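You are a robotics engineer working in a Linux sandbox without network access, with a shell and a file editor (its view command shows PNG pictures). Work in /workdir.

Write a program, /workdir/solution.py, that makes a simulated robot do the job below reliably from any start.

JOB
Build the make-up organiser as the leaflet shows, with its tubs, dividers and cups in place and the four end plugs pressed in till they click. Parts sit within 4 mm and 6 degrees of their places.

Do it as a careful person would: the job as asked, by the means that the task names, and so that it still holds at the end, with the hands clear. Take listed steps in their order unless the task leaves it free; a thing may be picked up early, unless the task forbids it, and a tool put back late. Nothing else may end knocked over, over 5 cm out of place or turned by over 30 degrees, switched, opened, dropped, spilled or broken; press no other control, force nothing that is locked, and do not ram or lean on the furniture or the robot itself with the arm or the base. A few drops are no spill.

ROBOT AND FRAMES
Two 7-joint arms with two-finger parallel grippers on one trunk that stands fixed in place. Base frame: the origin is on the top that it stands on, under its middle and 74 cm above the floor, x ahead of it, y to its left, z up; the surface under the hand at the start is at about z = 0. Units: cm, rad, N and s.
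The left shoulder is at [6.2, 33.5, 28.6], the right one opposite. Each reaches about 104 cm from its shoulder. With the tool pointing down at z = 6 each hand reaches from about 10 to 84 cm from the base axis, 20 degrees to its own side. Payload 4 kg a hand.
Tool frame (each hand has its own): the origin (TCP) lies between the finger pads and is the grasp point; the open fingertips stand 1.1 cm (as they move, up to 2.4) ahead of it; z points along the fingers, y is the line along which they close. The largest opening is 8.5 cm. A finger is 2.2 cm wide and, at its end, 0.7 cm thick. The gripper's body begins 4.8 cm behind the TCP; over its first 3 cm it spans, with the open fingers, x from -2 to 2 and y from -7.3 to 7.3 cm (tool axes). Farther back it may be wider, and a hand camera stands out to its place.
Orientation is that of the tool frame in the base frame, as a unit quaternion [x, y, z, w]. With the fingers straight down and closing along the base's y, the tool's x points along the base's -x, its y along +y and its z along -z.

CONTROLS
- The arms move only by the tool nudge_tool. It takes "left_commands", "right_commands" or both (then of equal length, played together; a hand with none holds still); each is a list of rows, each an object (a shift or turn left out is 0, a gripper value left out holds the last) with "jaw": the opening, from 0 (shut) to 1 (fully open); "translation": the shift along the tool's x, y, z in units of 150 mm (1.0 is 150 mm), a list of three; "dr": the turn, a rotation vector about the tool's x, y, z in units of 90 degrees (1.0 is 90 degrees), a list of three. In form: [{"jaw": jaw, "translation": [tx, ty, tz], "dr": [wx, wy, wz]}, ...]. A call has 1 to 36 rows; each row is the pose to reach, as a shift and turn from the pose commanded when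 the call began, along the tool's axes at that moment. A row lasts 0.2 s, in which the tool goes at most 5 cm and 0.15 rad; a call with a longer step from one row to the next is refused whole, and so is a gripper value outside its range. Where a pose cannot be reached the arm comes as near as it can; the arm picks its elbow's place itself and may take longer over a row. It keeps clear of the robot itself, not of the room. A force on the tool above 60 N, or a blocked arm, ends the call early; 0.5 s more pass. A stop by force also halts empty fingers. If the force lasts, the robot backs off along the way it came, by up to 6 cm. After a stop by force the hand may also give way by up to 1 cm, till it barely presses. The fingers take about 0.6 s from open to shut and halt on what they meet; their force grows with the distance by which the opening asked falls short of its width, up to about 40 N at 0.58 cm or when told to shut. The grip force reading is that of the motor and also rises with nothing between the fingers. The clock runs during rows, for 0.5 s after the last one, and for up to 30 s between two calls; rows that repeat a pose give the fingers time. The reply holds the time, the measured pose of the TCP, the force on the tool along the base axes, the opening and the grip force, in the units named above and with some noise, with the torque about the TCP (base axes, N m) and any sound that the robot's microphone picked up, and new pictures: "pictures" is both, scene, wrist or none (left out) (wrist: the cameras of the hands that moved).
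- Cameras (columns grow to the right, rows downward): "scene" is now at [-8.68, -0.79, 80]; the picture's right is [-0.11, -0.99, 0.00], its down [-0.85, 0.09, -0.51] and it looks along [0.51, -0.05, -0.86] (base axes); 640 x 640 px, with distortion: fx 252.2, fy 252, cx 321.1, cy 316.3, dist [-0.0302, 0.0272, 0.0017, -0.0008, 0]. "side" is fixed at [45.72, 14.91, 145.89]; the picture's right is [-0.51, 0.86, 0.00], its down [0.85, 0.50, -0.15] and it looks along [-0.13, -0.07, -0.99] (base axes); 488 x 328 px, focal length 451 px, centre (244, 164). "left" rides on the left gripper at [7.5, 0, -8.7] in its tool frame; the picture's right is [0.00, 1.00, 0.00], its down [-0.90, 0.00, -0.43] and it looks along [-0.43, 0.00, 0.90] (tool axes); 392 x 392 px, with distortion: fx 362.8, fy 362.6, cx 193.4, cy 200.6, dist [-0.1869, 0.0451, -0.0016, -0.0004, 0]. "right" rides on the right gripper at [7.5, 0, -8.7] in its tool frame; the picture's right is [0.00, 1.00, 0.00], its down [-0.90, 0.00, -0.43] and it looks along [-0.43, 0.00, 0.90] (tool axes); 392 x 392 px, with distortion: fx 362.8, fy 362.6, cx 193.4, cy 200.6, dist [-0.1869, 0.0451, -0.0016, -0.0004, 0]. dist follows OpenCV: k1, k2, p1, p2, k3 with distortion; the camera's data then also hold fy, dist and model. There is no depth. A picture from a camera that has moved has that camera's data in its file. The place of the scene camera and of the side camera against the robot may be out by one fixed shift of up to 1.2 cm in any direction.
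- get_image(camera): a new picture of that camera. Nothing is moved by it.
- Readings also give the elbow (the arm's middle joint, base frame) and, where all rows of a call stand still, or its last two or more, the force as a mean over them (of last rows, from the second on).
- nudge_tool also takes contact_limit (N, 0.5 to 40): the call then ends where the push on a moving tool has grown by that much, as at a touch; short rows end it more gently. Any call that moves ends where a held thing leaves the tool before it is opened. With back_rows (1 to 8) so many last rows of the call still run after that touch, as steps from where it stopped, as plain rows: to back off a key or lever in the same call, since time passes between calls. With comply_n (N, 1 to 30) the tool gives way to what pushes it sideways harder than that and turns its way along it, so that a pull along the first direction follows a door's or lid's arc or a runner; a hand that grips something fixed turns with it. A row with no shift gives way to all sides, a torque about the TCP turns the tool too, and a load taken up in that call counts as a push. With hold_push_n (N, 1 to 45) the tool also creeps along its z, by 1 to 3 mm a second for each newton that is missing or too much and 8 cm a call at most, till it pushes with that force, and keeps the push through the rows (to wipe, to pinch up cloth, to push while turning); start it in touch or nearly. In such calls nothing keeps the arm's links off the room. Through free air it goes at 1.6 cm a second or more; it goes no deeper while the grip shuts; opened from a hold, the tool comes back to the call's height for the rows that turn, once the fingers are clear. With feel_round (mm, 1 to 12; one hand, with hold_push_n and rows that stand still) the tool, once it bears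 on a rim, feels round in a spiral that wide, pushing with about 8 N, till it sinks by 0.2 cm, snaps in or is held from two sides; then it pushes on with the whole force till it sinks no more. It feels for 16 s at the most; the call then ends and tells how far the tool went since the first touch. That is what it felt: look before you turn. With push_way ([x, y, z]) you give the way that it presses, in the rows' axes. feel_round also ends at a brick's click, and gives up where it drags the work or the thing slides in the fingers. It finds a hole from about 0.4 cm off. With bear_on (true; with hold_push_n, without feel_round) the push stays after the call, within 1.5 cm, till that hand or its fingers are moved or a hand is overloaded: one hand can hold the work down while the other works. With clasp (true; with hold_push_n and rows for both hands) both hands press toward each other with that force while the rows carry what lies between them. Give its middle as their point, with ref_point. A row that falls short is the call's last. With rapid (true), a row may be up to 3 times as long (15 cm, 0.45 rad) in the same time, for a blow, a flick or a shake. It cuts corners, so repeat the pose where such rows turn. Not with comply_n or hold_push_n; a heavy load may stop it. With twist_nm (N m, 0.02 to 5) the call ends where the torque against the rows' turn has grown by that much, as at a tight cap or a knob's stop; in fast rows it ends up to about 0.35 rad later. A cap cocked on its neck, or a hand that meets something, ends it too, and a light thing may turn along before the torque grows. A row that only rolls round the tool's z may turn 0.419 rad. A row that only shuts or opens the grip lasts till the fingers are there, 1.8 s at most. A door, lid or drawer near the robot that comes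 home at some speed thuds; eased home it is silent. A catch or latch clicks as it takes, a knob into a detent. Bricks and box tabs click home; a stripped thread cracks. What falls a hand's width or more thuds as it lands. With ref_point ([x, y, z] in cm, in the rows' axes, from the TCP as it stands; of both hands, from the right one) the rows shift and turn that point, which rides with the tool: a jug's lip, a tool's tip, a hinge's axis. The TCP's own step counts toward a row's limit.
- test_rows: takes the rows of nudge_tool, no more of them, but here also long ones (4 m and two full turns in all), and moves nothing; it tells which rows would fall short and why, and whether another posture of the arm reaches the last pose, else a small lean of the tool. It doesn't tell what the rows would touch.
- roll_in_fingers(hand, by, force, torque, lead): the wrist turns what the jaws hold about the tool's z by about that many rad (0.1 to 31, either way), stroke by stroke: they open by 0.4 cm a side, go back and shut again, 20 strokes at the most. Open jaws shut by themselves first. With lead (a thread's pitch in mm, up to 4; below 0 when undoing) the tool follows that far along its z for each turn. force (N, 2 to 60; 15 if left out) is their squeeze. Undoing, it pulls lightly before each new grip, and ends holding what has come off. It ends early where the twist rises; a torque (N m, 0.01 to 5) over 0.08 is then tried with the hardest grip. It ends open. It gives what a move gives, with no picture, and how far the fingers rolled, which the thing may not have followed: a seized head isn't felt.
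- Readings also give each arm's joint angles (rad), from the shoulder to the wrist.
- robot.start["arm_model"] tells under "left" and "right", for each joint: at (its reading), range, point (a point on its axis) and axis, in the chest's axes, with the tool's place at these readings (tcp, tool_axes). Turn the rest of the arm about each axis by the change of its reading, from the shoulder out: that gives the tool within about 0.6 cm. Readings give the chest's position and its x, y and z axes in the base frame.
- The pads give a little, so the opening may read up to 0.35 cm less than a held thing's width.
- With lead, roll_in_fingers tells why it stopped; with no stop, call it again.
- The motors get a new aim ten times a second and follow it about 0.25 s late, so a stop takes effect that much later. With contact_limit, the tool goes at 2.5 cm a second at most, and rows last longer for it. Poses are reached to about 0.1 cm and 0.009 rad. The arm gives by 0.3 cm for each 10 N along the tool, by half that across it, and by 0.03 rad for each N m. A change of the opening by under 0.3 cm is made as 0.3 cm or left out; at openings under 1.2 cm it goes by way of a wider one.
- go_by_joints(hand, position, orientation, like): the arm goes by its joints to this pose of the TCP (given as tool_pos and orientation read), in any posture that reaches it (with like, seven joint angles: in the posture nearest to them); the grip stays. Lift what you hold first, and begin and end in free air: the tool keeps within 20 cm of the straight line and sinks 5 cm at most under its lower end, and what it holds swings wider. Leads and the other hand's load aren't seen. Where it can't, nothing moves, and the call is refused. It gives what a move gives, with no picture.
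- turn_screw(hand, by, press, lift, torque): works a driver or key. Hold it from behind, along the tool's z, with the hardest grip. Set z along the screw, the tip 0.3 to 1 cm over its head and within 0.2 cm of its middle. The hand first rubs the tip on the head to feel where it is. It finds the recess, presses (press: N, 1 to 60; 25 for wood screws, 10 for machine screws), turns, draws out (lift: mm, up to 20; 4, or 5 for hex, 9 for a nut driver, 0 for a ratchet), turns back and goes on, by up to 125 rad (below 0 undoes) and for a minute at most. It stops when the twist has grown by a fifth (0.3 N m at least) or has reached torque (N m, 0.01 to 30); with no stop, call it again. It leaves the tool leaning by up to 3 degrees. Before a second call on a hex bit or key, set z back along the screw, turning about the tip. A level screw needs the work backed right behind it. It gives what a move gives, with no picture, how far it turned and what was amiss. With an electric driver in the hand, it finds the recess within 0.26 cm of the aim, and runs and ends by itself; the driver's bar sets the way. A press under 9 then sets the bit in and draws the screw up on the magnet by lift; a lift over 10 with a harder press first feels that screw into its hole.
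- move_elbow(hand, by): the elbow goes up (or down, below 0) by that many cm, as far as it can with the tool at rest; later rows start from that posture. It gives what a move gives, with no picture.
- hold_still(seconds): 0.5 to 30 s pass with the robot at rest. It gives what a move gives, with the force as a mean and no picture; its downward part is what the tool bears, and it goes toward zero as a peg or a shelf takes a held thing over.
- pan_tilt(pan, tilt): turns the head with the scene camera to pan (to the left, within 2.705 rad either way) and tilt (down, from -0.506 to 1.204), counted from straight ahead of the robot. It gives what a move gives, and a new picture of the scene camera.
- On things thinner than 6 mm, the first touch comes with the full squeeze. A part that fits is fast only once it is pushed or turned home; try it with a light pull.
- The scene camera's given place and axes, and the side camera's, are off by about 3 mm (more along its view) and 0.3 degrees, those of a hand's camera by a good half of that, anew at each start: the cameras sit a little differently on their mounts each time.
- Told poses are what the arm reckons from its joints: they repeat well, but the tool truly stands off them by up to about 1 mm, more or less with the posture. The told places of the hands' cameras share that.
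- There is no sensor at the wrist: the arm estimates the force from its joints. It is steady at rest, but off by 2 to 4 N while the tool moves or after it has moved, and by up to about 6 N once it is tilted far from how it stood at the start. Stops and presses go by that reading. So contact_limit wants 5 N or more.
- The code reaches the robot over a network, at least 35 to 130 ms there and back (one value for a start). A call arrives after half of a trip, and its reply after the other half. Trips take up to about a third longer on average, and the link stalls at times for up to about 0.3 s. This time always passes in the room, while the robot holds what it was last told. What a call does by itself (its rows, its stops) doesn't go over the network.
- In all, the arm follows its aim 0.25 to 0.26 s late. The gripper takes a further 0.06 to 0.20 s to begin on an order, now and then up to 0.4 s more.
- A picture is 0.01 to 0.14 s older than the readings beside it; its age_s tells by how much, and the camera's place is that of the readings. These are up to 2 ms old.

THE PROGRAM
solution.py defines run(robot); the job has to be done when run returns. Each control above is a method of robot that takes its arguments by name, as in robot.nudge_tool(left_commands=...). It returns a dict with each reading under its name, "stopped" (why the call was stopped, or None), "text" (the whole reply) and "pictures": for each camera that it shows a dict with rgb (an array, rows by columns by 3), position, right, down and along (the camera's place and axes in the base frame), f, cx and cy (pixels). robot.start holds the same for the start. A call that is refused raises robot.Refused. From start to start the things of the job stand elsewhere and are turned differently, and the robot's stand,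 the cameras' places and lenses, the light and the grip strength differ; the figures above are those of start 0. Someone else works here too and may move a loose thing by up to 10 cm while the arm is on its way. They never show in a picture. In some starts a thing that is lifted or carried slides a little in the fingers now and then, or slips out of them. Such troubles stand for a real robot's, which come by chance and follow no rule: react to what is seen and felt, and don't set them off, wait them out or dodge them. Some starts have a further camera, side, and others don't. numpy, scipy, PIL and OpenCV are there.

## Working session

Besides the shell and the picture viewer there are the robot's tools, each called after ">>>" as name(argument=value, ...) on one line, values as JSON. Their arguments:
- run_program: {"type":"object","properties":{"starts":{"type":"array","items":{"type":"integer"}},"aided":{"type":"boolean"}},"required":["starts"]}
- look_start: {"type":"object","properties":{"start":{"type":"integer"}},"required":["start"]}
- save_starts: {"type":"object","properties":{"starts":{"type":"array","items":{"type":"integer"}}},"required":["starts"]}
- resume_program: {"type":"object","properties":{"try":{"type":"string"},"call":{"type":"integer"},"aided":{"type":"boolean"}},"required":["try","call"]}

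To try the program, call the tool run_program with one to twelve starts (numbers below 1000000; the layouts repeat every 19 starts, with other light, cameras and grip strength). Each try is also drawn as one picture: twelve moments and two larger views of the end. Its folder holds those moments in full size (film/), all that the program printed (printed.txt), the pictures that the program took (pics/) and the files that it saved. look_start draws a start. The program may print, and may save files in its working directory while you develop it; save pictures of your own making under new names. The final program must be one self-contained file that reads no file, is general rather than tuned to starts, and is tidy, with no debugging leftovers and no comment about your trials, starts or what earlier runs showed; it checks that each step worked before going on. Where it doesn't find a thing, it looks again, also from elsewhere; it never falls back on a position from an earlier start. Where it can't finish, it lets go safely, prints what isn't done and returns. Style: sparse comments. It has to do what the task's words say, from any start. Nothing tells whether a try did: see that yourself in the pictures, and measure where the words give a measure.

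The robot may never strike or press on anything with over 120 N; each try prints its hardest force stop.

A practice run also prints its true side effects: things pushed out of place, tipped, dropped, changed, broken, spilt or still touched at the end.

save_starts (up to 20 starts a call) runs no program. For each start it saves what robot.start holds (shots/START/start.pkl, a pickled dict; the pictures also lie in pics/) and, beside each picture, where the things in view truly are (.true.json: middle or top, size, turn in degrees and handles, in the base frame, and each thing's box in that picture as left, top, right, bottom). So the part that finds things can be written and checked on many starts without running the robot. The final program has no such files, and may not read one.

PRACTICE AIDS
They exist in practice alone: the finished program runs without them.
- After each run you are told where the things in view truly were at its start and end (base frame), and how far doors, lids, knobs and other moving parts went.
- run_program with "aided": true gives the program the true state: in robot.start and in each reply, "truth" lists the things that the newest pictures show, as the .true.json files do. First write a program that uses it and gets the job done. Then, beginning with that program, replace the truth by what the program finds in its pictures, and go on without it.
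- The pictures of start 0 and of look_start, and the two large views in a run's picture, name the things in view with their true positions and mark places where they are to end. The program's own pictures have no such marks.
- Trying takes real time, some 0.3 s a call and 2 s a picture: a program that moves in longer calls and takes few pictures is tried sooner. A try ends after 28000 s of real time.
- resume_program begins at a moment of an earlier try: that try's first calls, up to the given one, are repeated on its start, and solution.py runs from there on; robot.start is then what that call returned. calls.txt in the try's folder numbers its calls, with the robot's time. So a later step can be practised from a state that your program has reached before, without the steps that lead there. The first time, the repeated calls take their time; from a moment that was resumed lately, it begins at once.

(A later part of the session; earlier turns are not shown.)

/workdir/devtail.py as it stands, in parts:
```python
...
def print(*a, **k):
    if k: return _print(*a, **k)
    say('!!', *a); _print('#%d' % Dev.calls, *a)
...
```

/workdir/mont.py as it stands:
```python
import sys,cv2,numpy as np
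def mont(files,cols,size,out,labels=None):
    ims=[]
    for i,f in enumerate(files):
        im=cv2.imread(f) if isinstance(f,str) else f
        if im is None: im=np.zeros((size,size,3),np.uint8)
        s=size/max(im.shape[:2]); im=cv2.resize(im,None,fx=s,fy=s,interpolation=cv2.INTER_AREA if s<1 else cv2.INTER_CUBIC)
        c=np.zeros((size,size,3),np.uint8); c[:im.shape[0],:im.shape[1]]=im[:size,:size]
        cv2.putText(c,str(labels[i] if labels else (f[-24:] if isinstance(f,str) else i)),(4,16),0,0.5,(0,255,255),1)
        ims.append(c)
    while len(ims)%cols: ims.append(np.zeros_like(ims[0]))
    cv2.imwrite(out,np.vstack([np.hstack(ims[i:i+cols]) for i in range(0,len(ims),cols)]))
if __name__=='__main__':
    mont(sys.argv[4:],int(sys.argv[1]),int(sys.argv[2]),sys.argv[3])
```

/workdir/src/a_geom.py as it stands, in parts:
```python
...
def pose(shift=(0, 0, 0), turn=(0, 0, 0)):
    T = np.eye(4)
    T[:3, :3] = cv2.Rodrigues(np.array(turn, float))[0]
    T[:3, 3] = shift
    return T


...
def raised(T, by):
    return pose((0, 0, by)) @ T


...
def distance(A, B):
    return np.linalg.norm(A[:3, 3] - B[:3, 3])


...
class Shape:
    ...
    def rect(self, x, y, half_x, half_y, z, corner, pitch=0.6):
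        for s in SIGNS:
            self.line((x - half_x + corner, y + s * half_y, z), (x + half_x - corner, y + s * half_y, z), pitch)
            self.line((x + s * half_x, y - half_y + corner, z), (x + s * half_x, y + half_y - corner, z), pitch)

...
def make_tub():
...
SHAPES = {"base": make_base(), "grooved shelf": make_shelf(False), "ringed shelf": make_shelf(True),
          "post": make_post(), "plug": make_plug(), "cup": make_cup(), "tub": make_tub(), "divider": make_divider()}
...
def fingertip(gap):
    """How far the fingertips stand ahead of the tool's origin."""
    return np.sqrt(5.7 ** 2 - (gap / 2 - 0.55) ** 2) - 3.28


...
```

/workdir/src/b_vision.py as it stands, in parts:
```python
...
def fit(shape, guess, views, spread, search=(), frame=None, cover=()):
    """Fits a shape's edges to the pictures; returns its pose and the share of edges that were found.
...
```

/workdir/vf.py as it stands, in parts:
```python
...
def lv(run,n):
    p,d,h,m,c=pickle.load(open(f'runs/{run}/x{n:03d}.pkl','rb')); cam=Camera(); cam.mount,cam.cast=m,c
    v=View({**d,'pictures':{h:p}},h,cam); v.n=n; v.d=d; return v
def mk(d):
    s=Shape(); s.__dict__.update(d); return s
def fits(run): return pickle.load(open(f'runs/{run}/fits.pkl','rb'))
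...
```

```bash
cd /workdir && sed -n 341,700p src/e_task.py; cat devtail.py; cat chaos.py
```

```text
            terrain = self.terrain(arm, part)
            crossing = 4 * ramp(-arm.side * part.middle[1], 0, 25)
            # posts that stand in the way of a divider go first
            later = 0.15 * min([distance(part.pose, other.pose) for other in self.scene.loose if other.kind == "divider"] + [12])
            for n, (handicap, group) in enumerate(grasps(part.kind)):
                costs = strain(part.pose @ group, arm, terrain, points) + handicap + crossing + later
                for i, cost in enumerate(costs + self.in_a_row * self.dice.random(len(costs))):
                    way = n, 0 if part.kind in ROUND else i
                    if cost < picks.get(way, [np.inf])[0]:
                        picks[way] = cost, part, group[i]
        return picks.values()

    def jobs(self, parts, seats):
        """The ways to bring one of the parts to one of the seats, easiest first: arm, part, grasp, seat, turn."""
        options, points = [], hand_points(HOLDS[parts[0].kind][0] + PLAY)
        for arm in self.arms:
            terrain = self.terrain(arm, parts[0] if len(parts) == 1 else None)
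            for (cost, part, grasp), seat in product(self.best_picks(arm, parts, points), seats):
                put, turn = self.best_put(arm, grasp, seat, terrain, points)
                options.append((cost + put + 0.3 * (distance(arm.aim, arm.home) < 1), arm, part, grasp, seat, turn))
        return [job for cost, *job in sorted(options, key=lambda option: option[0]) if cost < np.inf]

    def best_pinch(self, parts):
        """The easiest rough hold on one of the parts: arm, part, grasp, opening and the grasp once the part has turned."""
        options = []
        for arm, part in product(self.arms, [part for part in parts if part.kind in PINCHES]):
            terrain, (width, _, most, _) = self.terrain(arm, part), PINCHES[part.kind]
            for skew, play in product(np.arange(-most, most + 1, 15) * DEG, (PLAY, PLAY / 2)):
                tools, opening = pinches(part, skew), width / np.cos(skew) + 2 * FINGER_HALF * abs(np.tan(skew)) + play
                costs = strain(tools, arm, terrain, hand_points(opening)) + 3 * abs(skew) - 2 * play
                costs += 0.2 * np.linalg.norm(tools[:, :2, 3] - part.middle[:2], axis=1) + self.in_a_row * self.dice.random(len(tools))
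                grasp, turned = inverse(part.pose) @ [tools[costs.argmin()], pinches(part, 0)[costs.argmin()]]
                options.append((costs.min(), arm, part, grasp, opening, turned))
        cost, *pinch = min(options, key=lambda option: option[0], default=[np.inf])
        return pinch if cost < np.inf else None

    def best_edgewise(self, parts):
        """The easiest hold on a lying divider by its edges: arm, part and grasp."""
        points, picks = hand_points(DIVIDER_HEIGHT + PLAY), list(product(self.arms, parts, map(edgewise, SIGNS)))
        costs = [strain(np.array([part.pose @ grasp]), arm, self.terrain(arm, part), points)[0]
                 + 4 * ramp(-arm.side * part.middle[1], 0, 25) + self.in_a_row * self.dice.random() for arm, part, grasp in picks]
        return picks[np.argmin(costs)] if min(costs) < np.inf else None

    def best_meeting(self, giver):
        """Where both hands reach a divider that leans toward the taker, and the end that the giver holds there."""
        choices = [(pose((x, y, z), (0, 0, (swing - 90 * giver.side) * DEG)) @ lean(np.pi / 4), end)
                   for x, y, z, swing, end in product((26, 34, 42), (-14, 0, 14), (8, 14, 20, 26), (-30, 0, 30), SIGNS)]
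        cost = np.array([0.1 * T[2, 3] for T, _ in choices])
        for arm, hold in ((giver, edgewise), (self.other(giver), facewise)):
            tools = np.array([T @ hold(end) for T, end in choices])
            room = np.minimum(joint_room(tools, arm.side), joint_room(tools @ BACK_OFF, arm.side))
            cost += 5 * ramp(room, 0.5, 0) ** 2 + 100 * (self.terrain(arm).lift(tools, hand_points(OPEN))[-1] > 0)
        return choices[cost.argmin()]

    def spare_seats(self, kind, rest):
        T = resting(kind, rest)
        radius = np.linalg.norm(apply(T, SHAPES[kind].corners)[:, :2], axis=1).max()
        headings = [0] if kind in ROUND and rest == UPRIGHT else range(0, 360, 45)
        return [Seat(kind, spot @ spin(heading * DEG) @ T) for spot in self.scene.free_spots(radius + 0.5) for heading in headings]

    def open_seats(self):
        """The empty seats of the first step that isn't done."""
        for kind, on, places, depth in STEPS:
            support = next(part for part in self.scene.built if part.kind == on)
            seats = [Seat(kind, pose(place), support, depth) for place in places]
            seats = [seat for seat in seats if not any(part.kind == kind and seat.holds(part) for part in self.scene.built)]
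            if seats:
                return seats
        return []

    # ------------------------------------------------------------ handling

    def grab(self, arm, part, grasp, opening, least, most):
        """Shuts the fingers on a part, which has to leave a gap between least and most."""
        views = [self.look_at(arm, part.pose @ grasp, part)]
        self.locate(part, views, 0.9)
        over = part.corners[:, 2].max() + 1.2 - apply(part.pose @ grasp, hand_points(opening))[:, 2].min()
        views.append(self.travel(arm, raised(part.pose @ grasp, over), opening, True))
        self.locate(part, views, 0.4)
        if not arm.feel(part.pose @ grasp, 0.45, 8) and distance(arm.at, part.pose @ grasp) > 0.3:
            raise Trouble(f"the fingers met something at the {part.kind}")
        arm.jaws(0)
        if not least < arm.gap < most:
            arm.jaws(opening)
            raise Trouble(f"the fingers missed the {part.kind}")
        self.scene.forget(part)
        centred = pose((inverse(arm.at) @ part.pose @ grasp)[:3, 3] * (1, 0, 1))
        arm.load, arm.grip, arm.origin = part, centred @ inverse(grasp), part.pose

    def lift_off(self, arm):
        """Lifts the held part out of its stand, and draws it away from anything tall that it nearly touches."""
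        arm.move(raised(arm.aim, 2.2), step=0.8)
        steps = [pose((x, y, 0)) @ arm.aim for x, y in product((0, 1.4, -1.4), repeat=2)]
        lift = np.maximum(self.terrain(arm).lift(steps, arm.points()), 0)
        best = (np.array([9, 3, 1, 0]) @ lift).argmin()
        if best and lift[1, 0] > 4:
            arm.move(steps[best], step=0.6)

    def pick(self, arm, part, grasp, width):
        self.grab(arm, part, grasp, width + PLAY, width - 0.3, width + 0.2)
        self.lift_off(arm)

    def align(self, arm, seat, turn):
        """Brings the part just over its seat, by what the camera sees of both; returns the tool's pose when seated."""
        for _ in range(3):
            hover = raised(seat.pose @ turn @ inverse(arm.grip), seat.depth + 1.2)
            far = distance(arm.aim, hover) > 3
            view = self.travel(arm, hover, look=True) if far else arm.move(hover, look=True, step=0.6)
            if not self.check_grip(arm, view) and seat.support:
                raise Trouble(f"the {seat.kind} sits askew in the fingers")
            if seat.support and "shelf" not in seat.kind:
                held = [(arm.load.shape, view.tool @ arm.grip)]
                self.scene.measure_stack([view], seat.support, 0.25 if seat.kind == "tub" else 0.6, cover=held)
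            target = seat.pose @ turn @ inverse(arm.grip)
            if np.hypot(*(target - hover)[:2, 3]) < 0.35:
                break
        return target

    def lower(self, arm, target, depth):
        entry = raised(target, min(depth + 0.4, arm.aim[2, 3] - target[2, 3]))
        arm.follow(between(arm.aim, entry, 0.25) + between(entry, raised(target, -0.5), 0.2), contact_limit=10 if depth else 5)

    def tuck(self, arm, seat, turn):
        tools = [arm.aim] + [T @ turn @ inverse(arm.grip) for T in corner_first(seat)]
        arm.follow([T for A, B in zip(tools, tools[1:]) for T in between(A, B, 0.22, 0.04)], contact_limit=10)

    def insert(self, arm, seat, turn):
        """Lowers the held part till it sits; where it stays on an edge, looks anew and then feels round."""
        for attempt in range(4):
            target = self.align(arm, seat, turn)
            if seat.kind == "tub":
                self.tuck(arm, seat, turn)
            else:
                self.lower(arm, target, seat.depth)
            for feel in ({}, {"feel_round": 3})[:1 + (attempt > 0 and seat.kind != "tub")]:
                arm.push(14 if feel else 10, **feel)
                self.note("pushed", (arm.at - target)[:3, 3])
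                if arm.at[2, 3] - target[2, 3] < max(0.25, seat.depth - 0.55):
                    return
            arm.rise(1.4)
        raise Trouble(f"the {seat.kind} doesn't go into its place")

    def let_go(self, arm):
        part, arm.load = arm.load, None
        arm.jaws(arm.gap + PLAY)
        over = part.corners[:, 2].max() + 0.8 - apply(arm.aim, arm.points())[:, 2].min()
        arm.rise(np.clip(over, 1, 6) + 0.5)

    def lay_down(self, arm, seat, turn):
        self.lower(arm, self.align(arm, seat, turn), 1.6 * len(holder(seat.kind, seat.pose)) * (seat.kind == "divider"))
        arm.load.pose = settled(seat.kind, seat.pose)
        self.scene.loose.append(arm.load)
        self.let_go(arm)

    def inspect(self, arm, seat, part):
        """Checks that a part is seen to sit in its seat, in doubt from several sides."""
        views = [self.look_at(arm, arm.aim, part)]
        for more in (0, 3):
            views += self.look_round(part, more)
            self.scene.measure_stack(views, part if part.kind in FLOORS else seat.support, 0.6)
            seen = self.measure_seated(seat, views)
            self.note("seated", apply(inverse(seat.pose), seen.middle) - part.shape.middle, round(seen.score, 2))
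            if seat.holds(seen):
                return
        self.scene.built.remove(part)
        raise Trouble(f"the {part.kind} doesn't sit in its place")

    def press(self, plug):
        """Presses a plug with the shut fingers, ever harder, till it clicks or is flush."""
        top = apply(plug.pose, (0, 0, 2.5))
        tools = np.array([pointing(top, heading * DEG, tilt) @ pose((-0.9 * np.sign(tilt), 0, -fingertip(0)))
                          for tilt in TILTS for heading in ALL_ROUND])
        costs = np.array([strain(pose((0, 0, 0.5)) @ tools, arm, self.terrain(arm, plug), hand_points(0))
                          + [4 * T[2, 0] ** 2 + 0.1 * np.linalg.norm(turn_of(inverse(arm.aim) @ T)) for T in tools]
                          + 2 * (distance(arm.aim, plug.pose) > 20) for arm in self.arms])
        which, best = np.unravel_index(costs.argmin(), costs.shape)
        arm, tool = self.arms[which], tools[best]
        self.travel(arm, raised(tool, 2.2), 0)
        arm.clicked = False
        arm.feel(raised(tool, -0.5), 0.25, 6)
        for force in (22, 34, 45):
            if not arm.clicked:
                arm.push(force)
        if not arm.clicked:
            arm.follow(between(arm.aim, raised(arm.aim, -0.25), 0.05))
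        self.note("pressed", (arm.at - tool)[:3, 3], arm.clicked)
        plug.clicked = arm.clicked or abs(arm.at[2, 3] - tool[2, 3]) < 0.2
        arm.rise(3.5)
        if not plug.clicked:
            self.scene.built.remove(plug)
            raise Trouble("the plug doesn't click")

    def seat_part(self, arm, seat, turn):
        part, arm.clicked = arm.load, False
        self.insert(arm, seat, turn)
        part.pose, part.clicked = seat.pose, arm.clicked
        self.scene.built.append(part)
        self.let_go(arm)
        self.inspect(arm, seat, part)

    def fit_part(self, arm, part, grasp, seat, turn):
        if part.kind == "tub" or part.kind in FLOORS or not -0.6 < (seat.pose @ turn @ grasp)[2, 0] < 0.1:
            self.check_stack(self.look_at(arm, seat.pose @ turn @ grasp, seat.support), seat.support, 0.8)
        self.pick(arm, part, grasp, HOLDS[part.kind][0])
        self.seat_part(arm, seat, turn)

    def hand_over(self, giver):
        """Passes a divider from a hold by its edges to the other hand's hold by its faces; returns that arm."""
        taker, width = self.other(giver), HOLDS["divider"][0]
        place, end = self.best_meeting(giver)
        self.travel(giver, place @ edgewise(end))
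        self.reach(taker, place @ facewise(end) @ BACK_OFF, width + 2)
        taker.move(place @ facewise(end) @ pose((0, 0, -3)), step=1.5)
        taker.feel(place @ facewise(end), 0.45, 8)
        taker.jaws(0)
        if abs(taker.gap - width) < 0.2:
            taker.load, taker.grip, taker.origin, giver.load = giver.load, inverse(facewise(end)), giver.origin, None
        idle = giver if taker.load else taker
        idle.jaws(idle.gap + 2)
        idle.move(idle.aim @ BACK_OFF, step=1.5)
        self.park(idle)
        if not taker.load:
            raise Trouble("the divider wasn't passed over")
        return taker

    def pull_out(self, parts):
        """Takes up a hemmed-in part by any rough hold; returns the arm, a roomy spot and the part's turn there."""
        pinch = self.best_pinch(parts)
        spots = pinch and self.spare_seats(parts[0].kind, tuple(turn_of(pinch[1].pose)))
        if not spots:
            raise Trouble(f"no {parts[0].kind} can be taken up")
        arm, part, grasp, opening, turned = pinch
        self.grab(arm, part, grasp, opening, PINCHES[part.kind][0] / 2, opening)
        arm.grip = inverse(turned)
        self.lift_off(arm)
        return arm, *self.easiest_seat(arm, spots)

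    def rearrange(self, parts, seats):
        """Lays a part that can't go straight to its seat so that it can, or else where there is more room."""
        kind, self.in_a_row = parts[0].kind, self.in_a_row + 0.5
        if self.in_a_row > MOST_IN_A_ROW:
            raise Trouble(f"no {kind} can be brought to its place")
        rests = (UPRIGHT, ON_SIDE, TOPPLING, ON_HEAD) if kind in ROUND else (UPRIGHT,) * (kind != "divider")
        jobs = [job for rest in rests for job in self.jobs(parts, self.spare_seats(kind, rest))[:8]]
        if jobs:
            arm, part, grasp, spot, turn = next((job for job in jobs if self.jobs([Part(kind, job[3].pose)], seats)), jobs[0])
            self.pick(arm, part, grasp, HOLDS[kind][0])
        else:
            arm, spot, turn = self.pull_out(parts)
        part = arm.load
        self.lay_down(arm, spot, turn)
        views = self.look_round(part, 3)
        if views:
            self.scene.forget(part)
            self.scene.discover(views, close_to=part)

    def advance(self, seats):
        """Fills one of the seats, or brings a part nearer to that."""
        kind = seats[0].kind
        parts = [part for part in self.scene.loose if part.kind == kind]
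        if not parts:
            raise Trouble(f"no {kind} is to be found")
        jobs = self.jobs(parts, seats)
        lying = not jobs and kind == "divider" and self.best_edgewise(parts)
        if jobs:
            self.fit_part(*jobs[0])
        elif lying:
            self.pick(*lying, DIVIDER_HEIGHT)
            arm = self.hand_over(lying[0])
            self.seat_part(arm, *self.easiest_seat(arm, seats))
        else:
            return self.rearrange(parts, seats)
        self.in_a_row = 0

    def put_away(self, arm):
        """Sets down what the hand holds: where it came from, in an empty rack or on a free spot."""
        kind, scene = arm.load.kind, self.scene
        seats = [Seat(kind, arm.origin)]
        if kind == "divider":
            seats += [Seat(kind, T) for T in scene.racks if all(distance(T, part.pose) > 1 for part in scene.loose)]
        if kind in ROUND:
            seats = self.spare_seats(kind, UPRIGHT) + self.spare_seats(kind, ON_SIDE) or seats
        self.lay_down(arm, *self.easiest_seat(arm, seats))

    def recover(self):
        """Empties the hands and takes them home."""
        for arm in sorted(self.arms, key=lambda arm: -distance(arm.aim, arm.home)):
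            try:
                if arm.load:
                    self.put_away(arm)
                self.park(arm)
            except Trouble:
                self.wake([arm])
                if arm.load:
                    raise

    def attempt(self, *steps):
        """Runs the steps; tells whether that went without trouble."""
        try:
            for step in steps:
                step()
            return True
        except (Trouble, self.robot.Refused) as trouble:
            print(f"Trouble: {trouble}.")
            self.troubles, self.in_a_row = self.troubles + 1, self.in_a_row + 1
            return False

    def work(self):
        """Goes through the leaflet's remaining steps."""
        while True:
            for plug in [part for part in self.scene.built if part.kind == "plug" and not part.clicked]:
                self.press(plug)
            seats = self.open_seats()
            if not seats:
                return
            self.advance(seats)

    def build(self):
        self.attempt(lambda: self.wake(self.arms))
        while self.troubles < MOST_TROUBLES and self.in_a_row < MOST_IN_A_ROW:
            if self.attempt(self.recover, self.survey, self.work):
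                break
        any(self.attempt(self.recover) for _ in range(3))


def run(robot):
    builder = Builder(robot)
    builder.build()
    done = [part.kind for part in builder.scene.built if part.kind != "plug" or part.clicked]
    todo = [f"{count - done.count(kind)} x {kind}" for kind, count in STOCK.items() if done.count(kind) < count]
    print("Not done: " + ", ".join(todo) if todo else "The organiser is built.")


# ================================================================ dev only
import pickle, time, base64, zlib, traceback, sys, io
np.set_printoptions(precision=2, suppress=True, linewidth=200)
class Dev:
    calls = 0; views = 0; log = open('log.txt', 'w'); t0 = time.time(); robot = None
def say(*a):
    _print(*a, file=Dev.log, flush=True)
class Spy:
    def __init__(s, robot): s._r = robot; s.start = robot.start; s.Refused = robot.Refused
    def __getattr__(s, name):
        def f(**kw):
            Dev.calls += 1
            try: r = getattr(s._r, name)(**kw)
            except s._r.Refused as e:
                say('  #%d %s REFUSED %s' % (Dev.calls, name, e)); raise
            if name == 'get_image': return r
            h = kw.get('hand') or ('left' if 'left_commands' in kw else 'right')
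            opts = {k: v for k, v in kw.items() if not k.endswith('commands') and k not in ('push_way', 'pictures', 'hand', 'position', 'orientation', 'like')}
            extra = {k: v for k, v in r.items() if not k.startswith('stopped in') and not k.startswith(('left', 'right', 'chest', 'head')) and k not in ('t', 'text', 'pictures', 'truth', 'hardest press of base, trunk or arm so far', 'stops so far') and v}
            say('  #%d %.0f/%.0fs %s %s n%d %s at %s F %s gap %.2f q3 %.1f %s' % (Dev.calls, r['t'], time.time() - Dev.t0, name[:5], h[0], len(kw.get(h + '_commands', [])), opts or '', np.array(r[h + '_tool_pos']), np.array(r[h + '_ft_force']).round(0), r[h + '_finger_gap'], r[h + '_joint angles'][2], extra or ''))
            Dev.last = r
            return r
        return f
_view_init = View.__init__
def _vi(self, reply, hand, camera, *a):
    _view_init(self, reply, hand, camera, *a); self.n = Dev.calls
    p = dict(reply['pictures'][hand])
    pickle.dump((p, {k: v for k, v in reply.items() if k != 'pictures'}, hand, camera.mount, camera.cast), open('x%03d.pkl' % Dev.calls, 'wb'))
View.__init__ = _vi
_fit = fit
Dev.fits = []
def fit(shape, guess, views, spread, search=(), frame=None, cover=()):
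    T, s = _fit(shape, guess, views, spread, search, frame, cover)
    who = sys._getframe(1).f_code.co_name
    if who not in ('settle', 'seat_by_fingers') and (who != 'check_grip' or spread[2] < .1):
        F = pose(apply(guess, shape.middle)) if frame is None else frame
        D = inverse(F) @ T @ inverse(guess) @ F
        say('    fit%d %s v%s d %s r %s s %.2f at %s' % (len(Dev.fits), who, [v.n for v in views], D[:3, 3], (turn_of(D) / DEG).round(1), s, T[:3, 3]))
        Dev.fits.append(([v.n for v in views], dict(shape.__dict__), guess, T, [(dict(c.__dict__), U) for c, U in cover or []]))
    return T, s
def _note(self, *a):
    say('   ', *a)
Builder.note = _note
class Pick(pickle.Pickler):
    def persistent_id(s, o):
        if isinstance(o, Spy): return 'robot'
        if isinstance(o, type) and o.__name__ in globals() and globals()[o.__name__] is o and o.__name__ != 'Rotation': return 'class ' + o.__name__
        if isinstance(o, Shape):
            for k in SHAPES:
                if SHAPES[k] is o: return 'shape ' + k
        if isinstance(o, dict) and 'pictures' in o: return 'reply'
class Unpick(pickle.Unpickler):
    def persistent_load(s, i):
        return Dev.robot if i == 'robot' else Dev.robot.start if i == 'reply' else globals()[i[6:]] if i.startswith('class') else SHAPES[i[6:]]
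def save_state(b):
    f = io.BytesIO(); Pick(f).dump(b); open('state%03d.bin' % Dev.calls, 'wb').write(zlib.compress(f.getvalue()))
_advance = Builder.advance
def _ad(self, seats):
    save_state(self); say('== %s after call %d' % (seats[0].kind, Dev.calls)); return _advance(self, seats)
Builder.advance = _ad
_recover = Builder.recover
def _re(self):
    save_state(self); say('== recover after call %d' % Dev.calls); return _recover(self)
Builder.recover = _re
def tl(T): return round(np.sign(-T[2, 0]) * np.arccos(-T[2, 2] * .99999) / DEG)
def ps(p): return '%s%d%s%s' % (p.kind[:3], 100 * p.score, p.middle.round(1), '' if p.pose[2, 2] > .999 else '/%.0f' % (np.arccos(max(-1, p.pose[2, 2])) / DEG))
_grab = Builder.grab
def _gr(self, arm, part, G, opening, *a):
    say('   job', arm.name, ps(part), 'tilt', tl(part.pose @ G), 'in part', tl(G), 'open %.1f' % opening, sys._getframe(1).f_code.co_name); return _grab(self, arm, part, G, opening, *a)
Builder.grab = _gr
_discover = Scene.discover
def _di(self, views, platform=None, close_to=None):
    old = list(self.parts); r = _discover(self, views, platform, close_to); new = [p for p in self.parts if p not in old]
    say('   found v%s-%s on %s:' % (views[0].n if views else '', views[-1].n if views else '', platform and platform.kind), ' '.join(map(ps, new)) if len(new) < 9 else len(new), 'DOUBT', ' '.join(map(ps, r[:4])), 'MISSING', [k for k in STOCK if self.missing(k)]); return r
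Scene.discover = _di
_call = Arm.call
Dev.errs = []
def _ca(self, path, gap=None, **o):
    a = self.aim; r = _call(self, path, gap, **o)
    Dev.errs.append((Dev.calls, self.name, a, path[-1], self.at, r, list(o), self.reply[self.name + '_joint angles'])); return r
Arm.call = _ca
_print = print
def print(*a, **k):
    if k: return _print(*a, **k)
    say('!!', *a); _print('#%d' % Dev.calls, *a)
def resume(b):
    b.troubles = b.in_a_row = 0
    if not b.scene.built or globals().get('RESURVEY') or not b.attempt(b.work):
        while b.in_a_row < 3 and not b.attempt(b.recover, b.survey, b.work): pass
    b.attempt(b.recover); print('built', len(b.scene.built))
_run = run
def run(robot):
    Dev.robot = Spy(robot); Dev.t0 = time.time()
    try:
        if RESUME:
            Dev.calls = RESUME[0]
            b = Unpick(io.BytesIO(zlib.decompress(base64.b64decode(RESUME[1])))).load()
            for a in b.arms: a.read(Dev.robot.start); a.home = Arm(Dev.robot, a.name, a.side).home
            b.scene.__dict__.setdefault('racks', [])
            for p in b.scene.parts: p.__dict__.setdefault('clicked', p in b.scene.built)
            (globals().get('experiment') or resume)(b)
        else:
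            _run(Dev.robot)
    except Exception:
        say(traceback.format_exc()); _print(traceback.format_exc()[-200:])
    pickle.dump(Dev.fits, open('fits.pkl', 'wb')); pickle.dump(Dev.errs, open('errs.pkl', 'wb'))
    print('calls', Dev.calls, 'real %.0f s' % (time.time() - Dev.t0))

CHAOS = {"tub": .2, "post": .1, "grooved shelf": .25, "ringed shelf": .25, "divider": .35, "plug": .22, "cup": .35}
_go = Arm.go
def _chaos_go(self, path, gap=None, look=False):
    who = [sys._getframe(i).f_code.co_name for i in range(1, 6)]
    if self.load and who[0] == 'reach' and 'seat_part' in who + [sys._getframe(6).f_code.co_name] and not getattr(self.load, 'done', 0):
        rng = np.random.default_rng(int(abs(self.robot.start['left_tool_pos'][0] * 1000 + self.robot.start['right_tool_pos'][1] * 1e5)) + int(self.load.middle[0] * 7) * 1000)
        self.load.done = 1
        Dev.dropped = getattr(Dev, 'dropped', [])
        if rng.random() < CHAOS[self.load.kind] and self.load.kind not in Dev.dropped[-1:]:
            n = max(1, int(len(path) * rng.uniform(0, 0.9)))
            self.follow(path[:n]); self.call((path[n:n + 3] + [path[n]] * 3)[:3], self.gap + 1.5)
            say('!! CHAOS dropped', self.load.kind, 'at', self.at[:3, 3]); Dev.dropped.append(self.load.kind); self.load = None
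            raise Trouble("the part slipped out of the fingers")
    return _go(self, path, gap, look)
Arm.go = _chaos_go
```

```bash
cd /workdir && cat ed.py lg.sh ev.sh t7.py st.py ex4.py; ./lg.sh 019_start20 336 362 170
```

```text
def sub(path, old, new):
    s=open(path).read(); assert s.count(old)==1,(path,old,s.count(old)); open(path,'w').write(s.replace(old,new))
def between(path, a, b, new):
    s=open(path).read(); i=s.index(a); j=s.index(b,i) if b else len(s); open(path,'w').write(s[:i]+new+s[j:])
A,B,C,D,E=('/workdir/src/'+f for f in('a_geom.py','b_vision.py','c_motion.py','d_scene.py','e_task.py'))
#!/bin/bash
# lg.sh RUN from to  (by call numbers)
awk -v a=$2 -v b=$3 '/^  #/{n=substr($1,2)+0} n>=a&&n<=b' /workdir/runs/$1/log.txt | sed -E 's/\{"(left|right) joints allow[^}]*\}//; s/, "(left|right) joints allow[^]]*\]//; s/the force on the tool changed by as much as was asked[^"]*/touch/; s/stopped in row/row/; s/ nudge//; s/,? ?.hardest press of base[^}]*//; s/\{\}//; s/.contact_limit.: /lim/; s/.stopped.: //; s/ \((left|right) hand\)//; s/\b0\./\./g; s/ +/ /g; s/\[ /[/g' | cut -c1-${4:-200}
#!/bin/bash
# events only
./lg.sh $1 ${2:-0} ${3:-9999} ${4:-190} | grep -E '^(!!|==| job| found| locate|.*stopped|.*left the)|seated \[|pushed|REFUSED'
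from st import *
CASES={'23':('019_start23',52,53,68,'tub',(28,26.5)),'27':('019_start27',166,167,181,'grooved shelf',(28.6,3.6)),'36':('019_start36',203,204,217,'divider',(27,29)),
'25':('019_start25',380,381,395,'cup',(34.5,7)),'22':('019_start22',166,167,180,'divider',(28,-8)),'21':('019_start21',150,151,164,'grooved shelf',(33,4)),'26':('019_start26',134,135,149,'divider',(32,27)),
'29':('019_start29',508,509,522,'cup',(39,-13)),'29p':('019_start29',250,251,265,'post',(24.6,21.4)),'36p':('019_start36',258,259,273,'post',(44,15))}
if __name__=='__main__':
  rows=[]
  for c in sys.argv[1:]:
    run,n,a,z,kind,xy=CASES[c]; b=state(run,n); sc=b.scene; V=vs(run,a,z); t=time.time()
    G=list(tumbled(kind,V,np.array((xy[0]-22,xy[1]-22,0)),np.array((xy[0]+22,xy[1]+22,28)),sc.cover(),3)); t1=time.time()-t
    out=[]
    for T in G:
        for F in (pose(),flip(kind)):
            p=sc.examine(kind,T@F,V,0.9,True); out.append((p.score,ps(Part(kind,T@F,0)),ps(p),p))
    print(c,len(V),'%.1f %.1f'%(t1,time.time()-t-t1)); [print('   ',*o[1:3]) for o in out]
    if out:
        p=max(out,key=lambda o:o[0])[3]; sz=np.ptp(p.shape.corners,axis=0).max(); half=int(sz*5+15)
        im=crops(facing(V,p.shape,p.pose),p.shape,p.pose,half,max(1,round(150/half)))[...,::-1]; im=cv2.resize(im,None,fx=260/len(im),fy=260/len(im),interpolation=cv2.INTER_AREA)
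        rows.append(np.pad(im,((0,0),(0,1040-im.shape[1]),(0,0))))
  cv2.imwrite('v/o.png',np.vstack(rows))
"""offline access to saved states"""
from dev import *
import io,zlib
from vf import lv,fits,mk
class FakeRobot:
    Refused=KeyError
    start=pickle.load(open('/workdir/shots/0/start.pkl','rb'))
class Unpick(pickle.Unpickler):
    def persistent_load(s,i): return FakeRobot if i=='robot' else FakeRobot.start if i=='reply' else globals()[i[6:]] if i.startswith('class') else SHAPES[i[6:]]
def state(run,n):
    b=Unpick(io.BytesIO(zlib.decompress(open(f'runs/{run}/state{n:03d}.bin','rb').read()))).load()
    for a in b.arms: a.home=Arm(FakeRobot,a.name,a.side).home; a.swivel=0
    b.scene.__dict__.setdefault('racks',[])
    return b
def tl(T): return round(np.sign(-T[2, 0]) * np.arccos(-T[2, 2] * .99999) / DEG)
def vs(run,a,b): return [lv(run,n) for n in range(a,b+1) if os.path.exists(f'runs/{run}/x{n:03d}.pkl')]
def ps(p): return '%s%d%s%s' % (p.kind[:3], 100 * p.score, p.middle.round(1), '' if p.pose[2, 2] > .999 else '/%.0f' % (np.arccos(max(-1, p.pose[2, 2])) / DEG))
def crops(views,shape,T,half=45,z=4):
    out=[]
    for v in views:
        c=v.project(apply(T,shape.middle)); M=np.array([[z,0,z*(half-c[0])],[0,z,z*(half-c[1])]],float)
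        im=cv2.warpAffine(v.rgb,M,(2*half*z,)*2,flags=cv2.INTER_CUBIC).clip(0,255).astype(np.uint8)
        for q in outline(shape,T,v,(),np.eye(4))[0]: cv2.circle(im,tuple(np.round(M@[*q,1]).astype(int)),1,(0,0,255),-1)
        out.append(im)
    return np.hstack(out)

def experiment(b):
    b.troubles = b.in_a_row = 0
    n = len(b.scene.built)
    def one():
        while len(b.scene.built) == n: b.advance(b.open_seats())
    while b.in_a_row < 4 and not b.attempt(b.recover, b.survey, one): pass
 #336 1233/1477s l n30 at [29.47 8.18 22.86] F [-. -1. 1.] gap 8.53 q3 -1.0 
 #337 1236/1479s l n14 at [25. -1.43 15.3 ] F [-. -1. .] gap 8.53 q3 -1.0 
 #338 1243/1484s l n30 at [40.54 33.38 28.8 ] F [1. -1. -.] gap 8.53 q3 -.4 
 #339 1246/1486s l n12 at [45.03 42.99 31.94] F [1. -2. -.] gap 8.53 q3 -.2 
 #340 1251/1490s l n22 at [20.74 -2.89 13.88] F [. -. 2.] gap 8.53 q3 -.3 
 found v334-340 on None: plu85[22.5 -.1 1.2]/180 DOUBT MISSING []
== plug after call 340
 job right plu85[22.5 -.1 1.2]/180 tilt 45 in part -135 open 3.8 pick
 #341 1266/1510s l n20 at [45.02 42.96 31.96] F [1. -1. .] gap 8.53 q3 .1 
 #342 1272/1516s r n29 at [22.23 4.37 13.44] F [1. -1. 3.] gap 8.53 q3 -.5 
 locate [-.07 -. -.02] [22.38 -.14 2.48] .8
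 #343 1275/1518s r n9 at [22.33 1.29 5.99] F [2. -3. 2.] gap 3.76 q3 -.4 
 locate [.04 -.01 .03] [22.41 -.15 2.51] .76
 #344 1278/1521s r n10 {lim8} at [22.39 1.27 2.66] F [2. -2. 3.] gap 3.76 q3 -.4 
 #345 1280/1522s r n3 at [22.39 1.27 2.65] F [2. -2. 3.] gap 2.48 q3 -.4 
 #346 1281/1524s r n4 at [22.38 1.24 4.83] F [3. -2. 4.] gap 2.48 q3 -.4 
 #347 1286/1530s r n31 at [50.38 -18.31 6.54] F [-2. -2. -5.] gap 2.48 q3 -.9 {'row 24: the arm was blocked (upper arm on something outside); the commanded pose is now th
!! Trouble: the right arm was held up: row 24: the arm was blocked (upper arm on something outside); the commanded pose is now the measured one.
== recover after call 347
 #348 1288/1533s r n9 at [50.72 -18.13 6.83] F [-1. -2. .] gap 2.48 q3 -.9 {'row 3: the arm was blocked (upper arm on something outside); the commanded pose is now the me
 #349 1291/1537s r n14 at [50.71 -18.25 37.1 ] F [-1. 1. 1.] gap 2.48 q3 -1.1 
 #350 1296/1542s go_by r n0 at [41.98 -33.01 36.97] F [. -. -.] gap 2.48 q3 -.0 
 #351 1298/1544s r n6 at [45.07 -42.96 31.97] F [. 1. 1.] gap 2.48 q3 .1 
!! Trouble: the right arm was held up: row 3: the arm was blocked (upper arm on something outside); the commanded pose is now the measured one.
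== recover after call 351
 #352 1303/1550s r n31 at [51.08 -28.09 6.88] F [1. 7. 4.] gap 2.48 q3 -.7 {'row 19: the arm was blocked (upper arm on something outside); the commanded pose is now the m
 #353 1306/1554s r n14 at [51.04 -28.11 37. ] F [1. 2. -2.] gap 2.48 q3 -.9 
 #354 1310/1559s go_by r n0 at [42.03 -33.01 37. ] F [. 1. .] gap 2.48 q3 -.1 
 #355 1312/1561s r n6 at [45.01 -43.06 32.1 ] F [1. 1. 1.] gap 2.48 q3 .1 
!! Trouble: the right arm was held up: row 19: the arm was blocked (upper arm on something outside); the commanded pose is now the measured one.
== recover after call 355
 #356 1317/1567s r n31 at [51.07 -28.58 6.6 ] F [-. -1. -.] gap 2.48 q3 -.7 {'row 19: the arm was blocked (upper arm on something outside); the commanded pose is now the 
 #357 1320/1571s r n14 at [51.11 -28.73 37.12] F [-. 1. -.] gap 2.48 q3 -.9 
 #358 1324/1575s go_by r n0 at [42.01 -32.97 37.04] F [-. 1. -.] gap 2.48 q3 -.0 
 #359 1326/1578s r n6 at [44.99 -43.07 31.95] F [-. -. .] gap 2.48 q3 .1 
!! Trouble: the right arm was held up: row 19: the arm was blocked (upper arm on something outside); the commanded pose is now the measured one.
== recover after call 359
 #360 1331/1584s r n31 at [50.94 -28.66 6.64] F [-. -2. -4.] gap 2.48 q3 -.7 {'row 19: the arm was blocked (upper arm on something outside); the commanded pose is now the
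 #361 1335/1588s r n14 at [50.82 -28.81 37.11] F [-1. 2. .] gap 2.48 q3 -1.0 
 #362 1339/1593s go_by r n0 at [42.02 -33. 36.95] F [-1. . 1.] gap 2.48 q3 -.1 
```

```bash
cd /workdir && ./lg.sh 019_start27 58 75 190; cat vf.py | head -40; cat dev.py; grep -h locate runs/019_*/log.txt | awk '{print $NF}' | sort -n | awk '{a[NR]=$1} END{print NR, a[1],a[int(NR*.02)],a[int(NR*.05)],a[int(NR*.1)],a[int(NR*.25)],a[int(NR*.5)]}'
```

```text
 #58 298/502s l n8 at [25.29 39.37 8.33] F [-1. 2. 1.] gap 1.60 q3 .4 
 locate [. .01 .01] [20.97 38.67 .54] .81
 #59 300/507s l n10 {lim8} at [25.38 39.43 4.9 ] F [-. 2. 2.] gap 1.60 q3 .4 
 #60 302/512s l n3 at [25.38 39.43 4.89] F [-1. 2. 2.] gap .27 q3 .4 
 #61 304/516s l n4 at [25.37 39.38 7.04] F [-1. 1. .] gap .27 q3 .4 
 #62 312/525s l n36 at [19.18 -4.49 6.76] F [-. -. 1.] gap .27 q3 -.2 
 #63 313/527s l n2 at [19.1 -4.44 6.92] F [-1. -1. -1.] gap .27 q3 -.2 
 fit6 check_grip v[63] d [-.08 .04 . ] r [-.1 -.6 .1] s .47 at [20.91 -.43 2.58]
 grip [.47 .37 .36 .15 .1 ] [-.11 .02 .02]
 fit7 measure_stack v[63] d [.01 -.04 . ] r [-. . .1] s .79 at [24.35 -2.87 . ]
 #64 316/530s l n24 {lim10} at [19.29 -4.65 6.12] F [-1. 1. 1.] gap .27 q3 -.2 {"row 10: touch"}
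 #65 317/532s l n5 {'hold_push_n': 10} at [19.26 -4.68 6.1 ] F [-2. 3. 10.] gap .27 q3 -.2 
 pushed [.08 -.16 .97]
 #66 318/533s l n2 at [19.3 -4.72 7.09] F [-1. -1. -3.] gap .27 q3 -.2 
 #67 320/535s l n4 at [19.18 -4.46 6.85] F [-1. 1. -1.] gap .27 q3 -.2 
 fit8 check_grip v[67] d [.01 . .01] r [-.1 . -.2] s .45 at [21.02 -.44 2.52]
 grip [.45 .33 .37 .17 .16] [-.01 . -.02]
 fit9 measure_stack v[67] d [.01 .02 . ] r [-. . .] s .84 at [24.36 -2.85 . ]
 #68 323/538s l n24 {lim10} at [19.27 -4.68 6.11] F [-1. . .] gap .27 q3 -.2 {"row 11: touch"}
 #69 324/540s l n5 {'hold_push_n': 10} at [19.24 -4.71 6.08] F [-1. 2. 9.] gap .31 q3 -.2 
 pushed [.05 -.21 .93]
 #70 325/542s l n2 at [19.23 -4.69 7.05] F [-1. . -2.] gap .27 q3 -.2 
 #71 327/544s l n4 at [19.27 -4.48 6.87] F [-1. -1. -.] gap .27 q3 -.2 
 fit10 check_grip v[71] d [.02 -. -. ] r [.2 .1 -.1] s .41 at [21.16 -.48 2.54]
 grip [.41 .32 .36 .18 .15] [.02 -. .01]
 fit11 measure_stack v[71] d [-.01 -.01 . ] r [-. . .] s .83 at [24.36 -2.86 . ]
 #72 330/547s l n24 {lim10} at [19.24 -4.68 6.08] F [-. . .] gap .27 q3 -.2 {"row 11: touch"}
 #73 331/549s l n5 {'hold_push_n': 10} at [19.2 -4.7 6.05] F [-1. 2. 9.] gap .31 q3 -.2 
 pushed [.03 -.2 .9 ]
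 #74 332/550s l n2 at [19.22 -4.75 7.01] F [-. . -2.] gap .27 q3 -.2 
 #75 334/552s l n4 at [19.18 -4.42 6.94] F [-1. -1. -1.] gap .27 q3 -.2 
 fit12 check_grip v[75] d [-.02 -. .01] r [-.1 -.2 -. ] s .45 at [20.99 -.41 2.58]
 grip [.45 .29 .36 .15 .09] [-.03 .02 -. ]
 fit13 measure_stack v[75] d [.03 -.01 -. ] r [-. -. -.1] s .83 at [24.39 -2.87 -. ]
"""vf.py RUN fit numbers... : overlays"""
from dev import *
def lv(run,n):
    p,d,h,m,c=pickle.load(open(f'runs/{run}/x{n:03d}.pkl','rb')); cam=Camera(); cam.mount,cam.cast=m,c
    v=View({**d,'pictures':{h:p}},h,cam); v.n=n; v.d=d; return v
def mk(d):
    s=Shape(); s.__dict__.update(d); return s
def fits(run): return pickle.load(open(f'runs/{run}/fits.pkl','rb'))
if __name__=='__main__':
    import os; os.system('rm -f v/o.png'); run=sys.argv[1]; F=fits(run); ims=[]; lab=[]
    for a in sys.argv[2:]:
        if a[0]=='v' and not os.path.exists('runs/%s/x%03d.pkl'%(run,int(a[1:]))): print('no',a); continue
        if a[0]=='v': v=lv(run,int(a[1:])); ims.append(draw(v,[])); lab.append(a); continue
        vs,sh,g,T,cov=F[int(a)]; v=lv(run,vs[-1]); im=draw(v,[])
        for U,col in((T,(0,255,0)),):
            for q in outline(mk(sh),U,v,[(mk(c),W) for c,W in cov],np.eye(4))[0]: cv2.circle(im,tuple(np.round((q+.5)*2-.5).astype(int)),2,col,-1)
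        ims.append(im); lab.append('fit%s v%d'%(a,vs[-1]))
    n=len(ims); mont(ims,min(n,2 if n<5 else 3),784 if n<3 else 620 if n<5 else 500,'v/o.png',lab)
import glob,pickle,sys,time,json,re
exec(''.join(open(f).read() for f in sorted(glob.glob('/workdir/src/*.py'))))
from mont import mont
np.set_printoptions(precision=2,suppress=True,linewidth=200)
def rdir(s): return 'runs/005_start0' if s==0 else ('runs/006_start%d'%s if s<10 else 'runs/007_start%d'%s)
def loadviews(pat,cams=None):
    cams=cams or {'left':Camera(),'right':Camera()}; vs=[]
    for f in sorted(glob.glob(pat)):
        p,d,h=pickle.load(open(f,'rb'))[:3]; v=View({**d,'pictures':{h:p}},h,cams[h]); v.name=h; vs.append(v)
    return vs,cams
def survey(s):
    vs,cams=loadviews(rdir(s)+'/x*.pkl')
    for h in cams: cams[h].calibrate([v for v in vs if v.name==h])
    return vs,cams
def draw(v,items,Z=2,gamma=.7):
    im=cv2.resize((255*(v.rgb[...,::-1]/255)**gamma).astype(np.uint8),None,fx=Z,fy=Z,interpolation=cv2.INTER_CUBIC)
    for k,(sh,T) in enumerate(items):
        px,n,_=outline(sh,T,v,[c for j,c in enumerate(items) if j!=k],np.eye(4))
        for a in px: cv2.circle(im,tuple(np.round((a+.5)*Z-.5).astype(int)),1,(0,255,0),-1)
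    return im
NM={'rack base':'base','grooved shelf':'grooved shelf','ringed shelf':'ringed shelf','rack post':'post','little tub':'tub','brush cup':'cup','shelf divider':'divider'}
def truth(s):
    out=[]
    for t in json.load(open(f'shots/{s}/pics/000_scene.true.json'))['things'] if not os.path.exists(rdir(s)+'/start.pkl') else pickle.load(open(rdir(s)+'/start.pkl','rb'))['truth']:
        if t['name'] in NM: out.append((NM[t['name']],pose(np.array(t['centre'])-[0,0,t['size'][2]/2],(0,0,t['yaw']*DEG))))
    return out
import os
456 ] 0.25] 0.31] 0.52 0.65 0.74
```

```bash
cd /workdir && cat > t8.py <<'E'
from st import *
import itertools
def tubv(floor):
    s=make_tub()
    if floor: s.rect(0,0,3.34,4.24,0.3,0.8,0.4)
    return s
for run in sorted(glob.glob('runs/01[89]_start*')):
    run=run[5:]
    if not os.path.exists(f'runs/{run}/fits.pkl'): continue
    F=fits(run); done=0
    for i,(vn,sh,g,T,cov) in enumerate(F):
        if sh.get('paint')=='pink' and len(sh['boxes'])==5 and len(vn)==1 and i+1<len(F) and F[i+1][0]==vn and done<3:
            v=lv(run,vn[0])
            if v.gap>1: continue
            done+=1
            base=[(SHAPES['base'],F[i+1][3])]+[(mk(c),U) for c,U in F[i+1][4] if c.get('paint')=='pink' and distance(U,g)>3]
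            fr=v.tool@pose((0,0,fingertip(v.gap)-.8)); out=[]
            for s,c in((tubv(0),()),(tubv(1),()),(tubv(1),base)):
                out.append(np.array([fit(s,raised(g,-sl),[v],(0.15,0.15,0.15 if sl else .06,.015,.015,.015),(0,1),fr,c)[1] for sl in(0,.35,.7,1.05)]))
            print(run[2:],vn[0],*out)
E
python t8.py
```

```text
9_start19 47 [0.78 0.72 0.29 0.27] [0.65 0.62 0.38 0.26] [0.65 0.62 0.38 0.26]
9_start19 61 [0.55 0.45 0.35 0.12] [0.62 0.53 0.32 0.22] [0.61 0.49 0.23 0.14]
9_start20 55 [0.67 0.5  0.15 0.12] [0.65 0.39 0.1  0.1 ] [0.65 0.39 0.1  0.1 ]
9_start20 73 [0.75 0.69 0.28 0.25] [0.66 0.63 0.26 0.26] [0.66 0.63 0.26 0.26]
9_start21 54 [0.71 0.61 0.25 0.26] [0.69 0.64 0.37 0.19] [0.69 0.64 0.37 0.19]
9_start21 87 [0.74 0.83 0.67 0.63] [0.62 0.74 0.71 0.65] [0.62 0.74 0.71 0.65]
9_start22 79 [0.81 0.7  0.28 0.08] [0.75 0.69 0.35 0.04] [0.75 0.69 0.35 0.04]
9_start22 93 [0.77 0.52 0.14 0.11] [0.68 0.49 0.14 0.12] [0.68 0.49 0.14 0.12]
9_start23 113 [0.81 0.65 0.14 0.2 ] [0.74 0.45 0.15 0.14] [0.74 0.45 0.15 0.14]
9_start24 52 [0.81 0.7  0.21 0.21] [0.7  0.64 0.26 0.19] [0.7  0.64 0.26 0.19]
9_start24 66 [0.57 0.51 0.39 0.24] [0.6  0.54 0.33 0.18] [0.64 0.56 0.3  0.21]
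9_start25 53 [0.58 0.52 0.06 0.09] [0.51 0.5  0.11 0.06] [0.51 0.5  0.11 0.06]
9_start25 66 [0.22 0.65 0.74 0.43] [0.3  0.67 0.73 0.43] [0.3  0.67 0.73 0.43]
9_start26 50 [0.74 0.69 0.17 0.1 ] [0.71 0.67 0.12 0.11] [0.71 0.67 0.12 0.11]
9_start26 63 [0.71 0.56 0.12 0.23] [0.72 0.49 0.09 0.13] [0.72 0.49 0.09 0.13]
9_start27 49 [0.75 0.4  0.04 0.04] [0.62 0.41 0.09 0.04] [0.62 0.41 0.09 0.04]
9_start27 63 [0.47 0.41 0.42 0.21] [0.41 0.56 0.55 0.29] [0.59 0.69 0.69 0.36]
9_start27 67 [0.45 0.38 0.43 0.23] [0.39 0.51 0.56 0.35] [0.51 0.55 0.7  0.4 ]
9_start28 50 [0.54 0.77 0.74 0.65] [0.54 0.68 0.6  0.65] [0.54 0.68 0.6  0.65]
9_start28 64 [0.57 0.61 0.11 0.15] [0.57 0.67 0.25 0.11] [0.67 0.72 0.32 0.13]
9_start29 50 [0.79 0.4  0.07 0.28] [0.7  0.45 0.1  0.21] [0.7  0.45 0.1  0.21]
9_start29 82 [0.49 0.42 0.12 0.21] [0.57 0.41 0.16 0.12] [0.68 0.5  0.19 0.12]
9_start36 52 [0.81 0.82 0.21 0.14] [0.64 0.75 0.26 0.11] [0.64 0.75 0.26 0.11]
9_start36 66 [0.78 0.68 0.19 0.21] [0.67 0.61 0.15 0.22] [0.67 0.61 0.15 0.22]
```

```bash
cd /workdir && sed -i 's/if floor: s.rect(0,0,3.34,4.24,0.3,0.8,0.4)/if floor: s.rect(0,0,3.34,4.24,0.3,0.8,floor)/; s/for s,c in((tubv(0),()),(tubv(1),()),(tubv(1),base)):/for s,c in((tubv(0),base),(tubv(.9),base),(tubv(.6),base)):/' t8.py && python t8.py
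```

```text
9_start19 47 [0.78 0.72 0.29 0.27] [0.7  0.66 0.34 0.23] [0.69 0.67 0.39 0.26]
9_start19 61 [0.52 0.37 0.22 0.17] [0.55 0.43 0.21 0.17] [0.57 0.45 0.25 0.15]
9_start20 55 [0.67 0.5  0.15 0.12] [0.67 0.49 0.13 0.1 ] [0.65 0.49 0.11 0.11]
9_start20 73 [0.75 0.69 0.28 0.25] [0.7  0.66 0.28 0.25] [0.69 0.65 0.27 0.23]
9_start21 54 [0.71 0.61 0.25 0.26] [0.7  0.61 0.26 0.21] [0.69 0.59 0.35 0.2 ]
9_start21 87 [0.74 0.83 0.67 0.63] [0.66 0.79 0.67 0.63] [0.66 0.76 0.72 0.65]
9_start22 79 [0.81 0.7  0.28 0.08] [0.78 0.68 0.34 0.06] [0.76 0.68 0.18 0.08]
9_start22 93 [0.77 0.52 0.14 0.11] [0.74 0.59 0.15 0.08] [0.72 0.59 0.14 0.11]
9_start23 113 [0.81 0.65 0.14 0.2 ] [0.76 0.64 0.13 0.18] [0.73 0.65 0.12 0.16]
9_start24 52 [0.81 0.7  0.21 0.21] [0.64 0.65 0.22 0.19] [0.73 0.66 0.25 0.19]
9_start24 66 [0.6  0.52 0.39 0.3 ] [0.6  0.54 0.35 0.26] [0.64 0.56 0.31 0.23]
9_start25 53 [0.58 0.52 0.06 0.09] [0.52 0.56 0.06 0.1 ] [0.55 0.49 0.12 0.08]
9_start25 66 [0.22 0.65 0.74 0.43] [0.24 0.67 0.74 0.41] [0.24 0.59 0.73 0.44]
9_start26 50 [0.74 0.69 0.17 0.1 ] [0.73 0.68 0.21 0.13] [0.71 0.69 0.14 0.12]
9_start26 63 [0.71 0.56 0.12 0.23] [0.72 0.53 0.12 0.2 ] [0.71 0.48 0.09 0.14]
9_start27 49 [0.75 0.4  0.04 0.04] [0.61 0.4  0.07 0.04] [0.63 0.41 0.07 0.04]
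9_start27 63 [0.66 0.56 0.57 0.3 ] [0.61 0.66 0.64 0.34] [0.6  0.68 0.66 0.34]
9_start27 67 [0.64 0.52 0.6  0.32] [0.59 0.6  0.66 0.35] [0.53 0.53 0.68 0.38]
9_start28 50 [0.54 0.77 0.74 0.65] [0.51 0.72 0.68 0.65] [0.54 0.72 0.66 0.65]
9_start28 64 [0.64 0.66 0.13 0.19] [0.64 0.68 0.24 0.16] [0.65 0.71 0.29 0.14]
9_start29 50 [0.79 0.4  0.07 0.28] [0.75 0.42 0.07 0.25] [0.72 0.43 0.08 0.23]
9_start29 82 [0.52 0.42 0.12 0.17] [0.67 0.45 0.17 0.14] [0.68 0.46 0.2  0.1 ]
9_start36 52 [0.81 0.82 0.21 0.14] [0.72 0.76 0.23 0.16] [0.7  0.75 0.34 0.13]
9_start36 66 [0.78 0.68 0.19 0.21] [0.73 0.64 0.17 0.2 ] [0.72 0.62 0.26 0.17]
```

```bash
cd /workdir && for r in runs/01[89]_start*; do awk '/^== /{k=$2} /pushed/{gsub(/[\[\]]/,""); if(k=="tub") printf "%s ", $NF}' $r/log.txt; echo; done | head -30
```

```text
-0.01 -0.02 
-0.02 0.05 
-0.01 0.05 
0.03 0.03 
0.11 
-0.03 0.02 
0.02 -0.01 
-0. -0.02 
-0.04 0.97 0.93 0.9 0.88 0.07 
0.23 0.05 
0.01 -0.05 
0.03 0.05 
```

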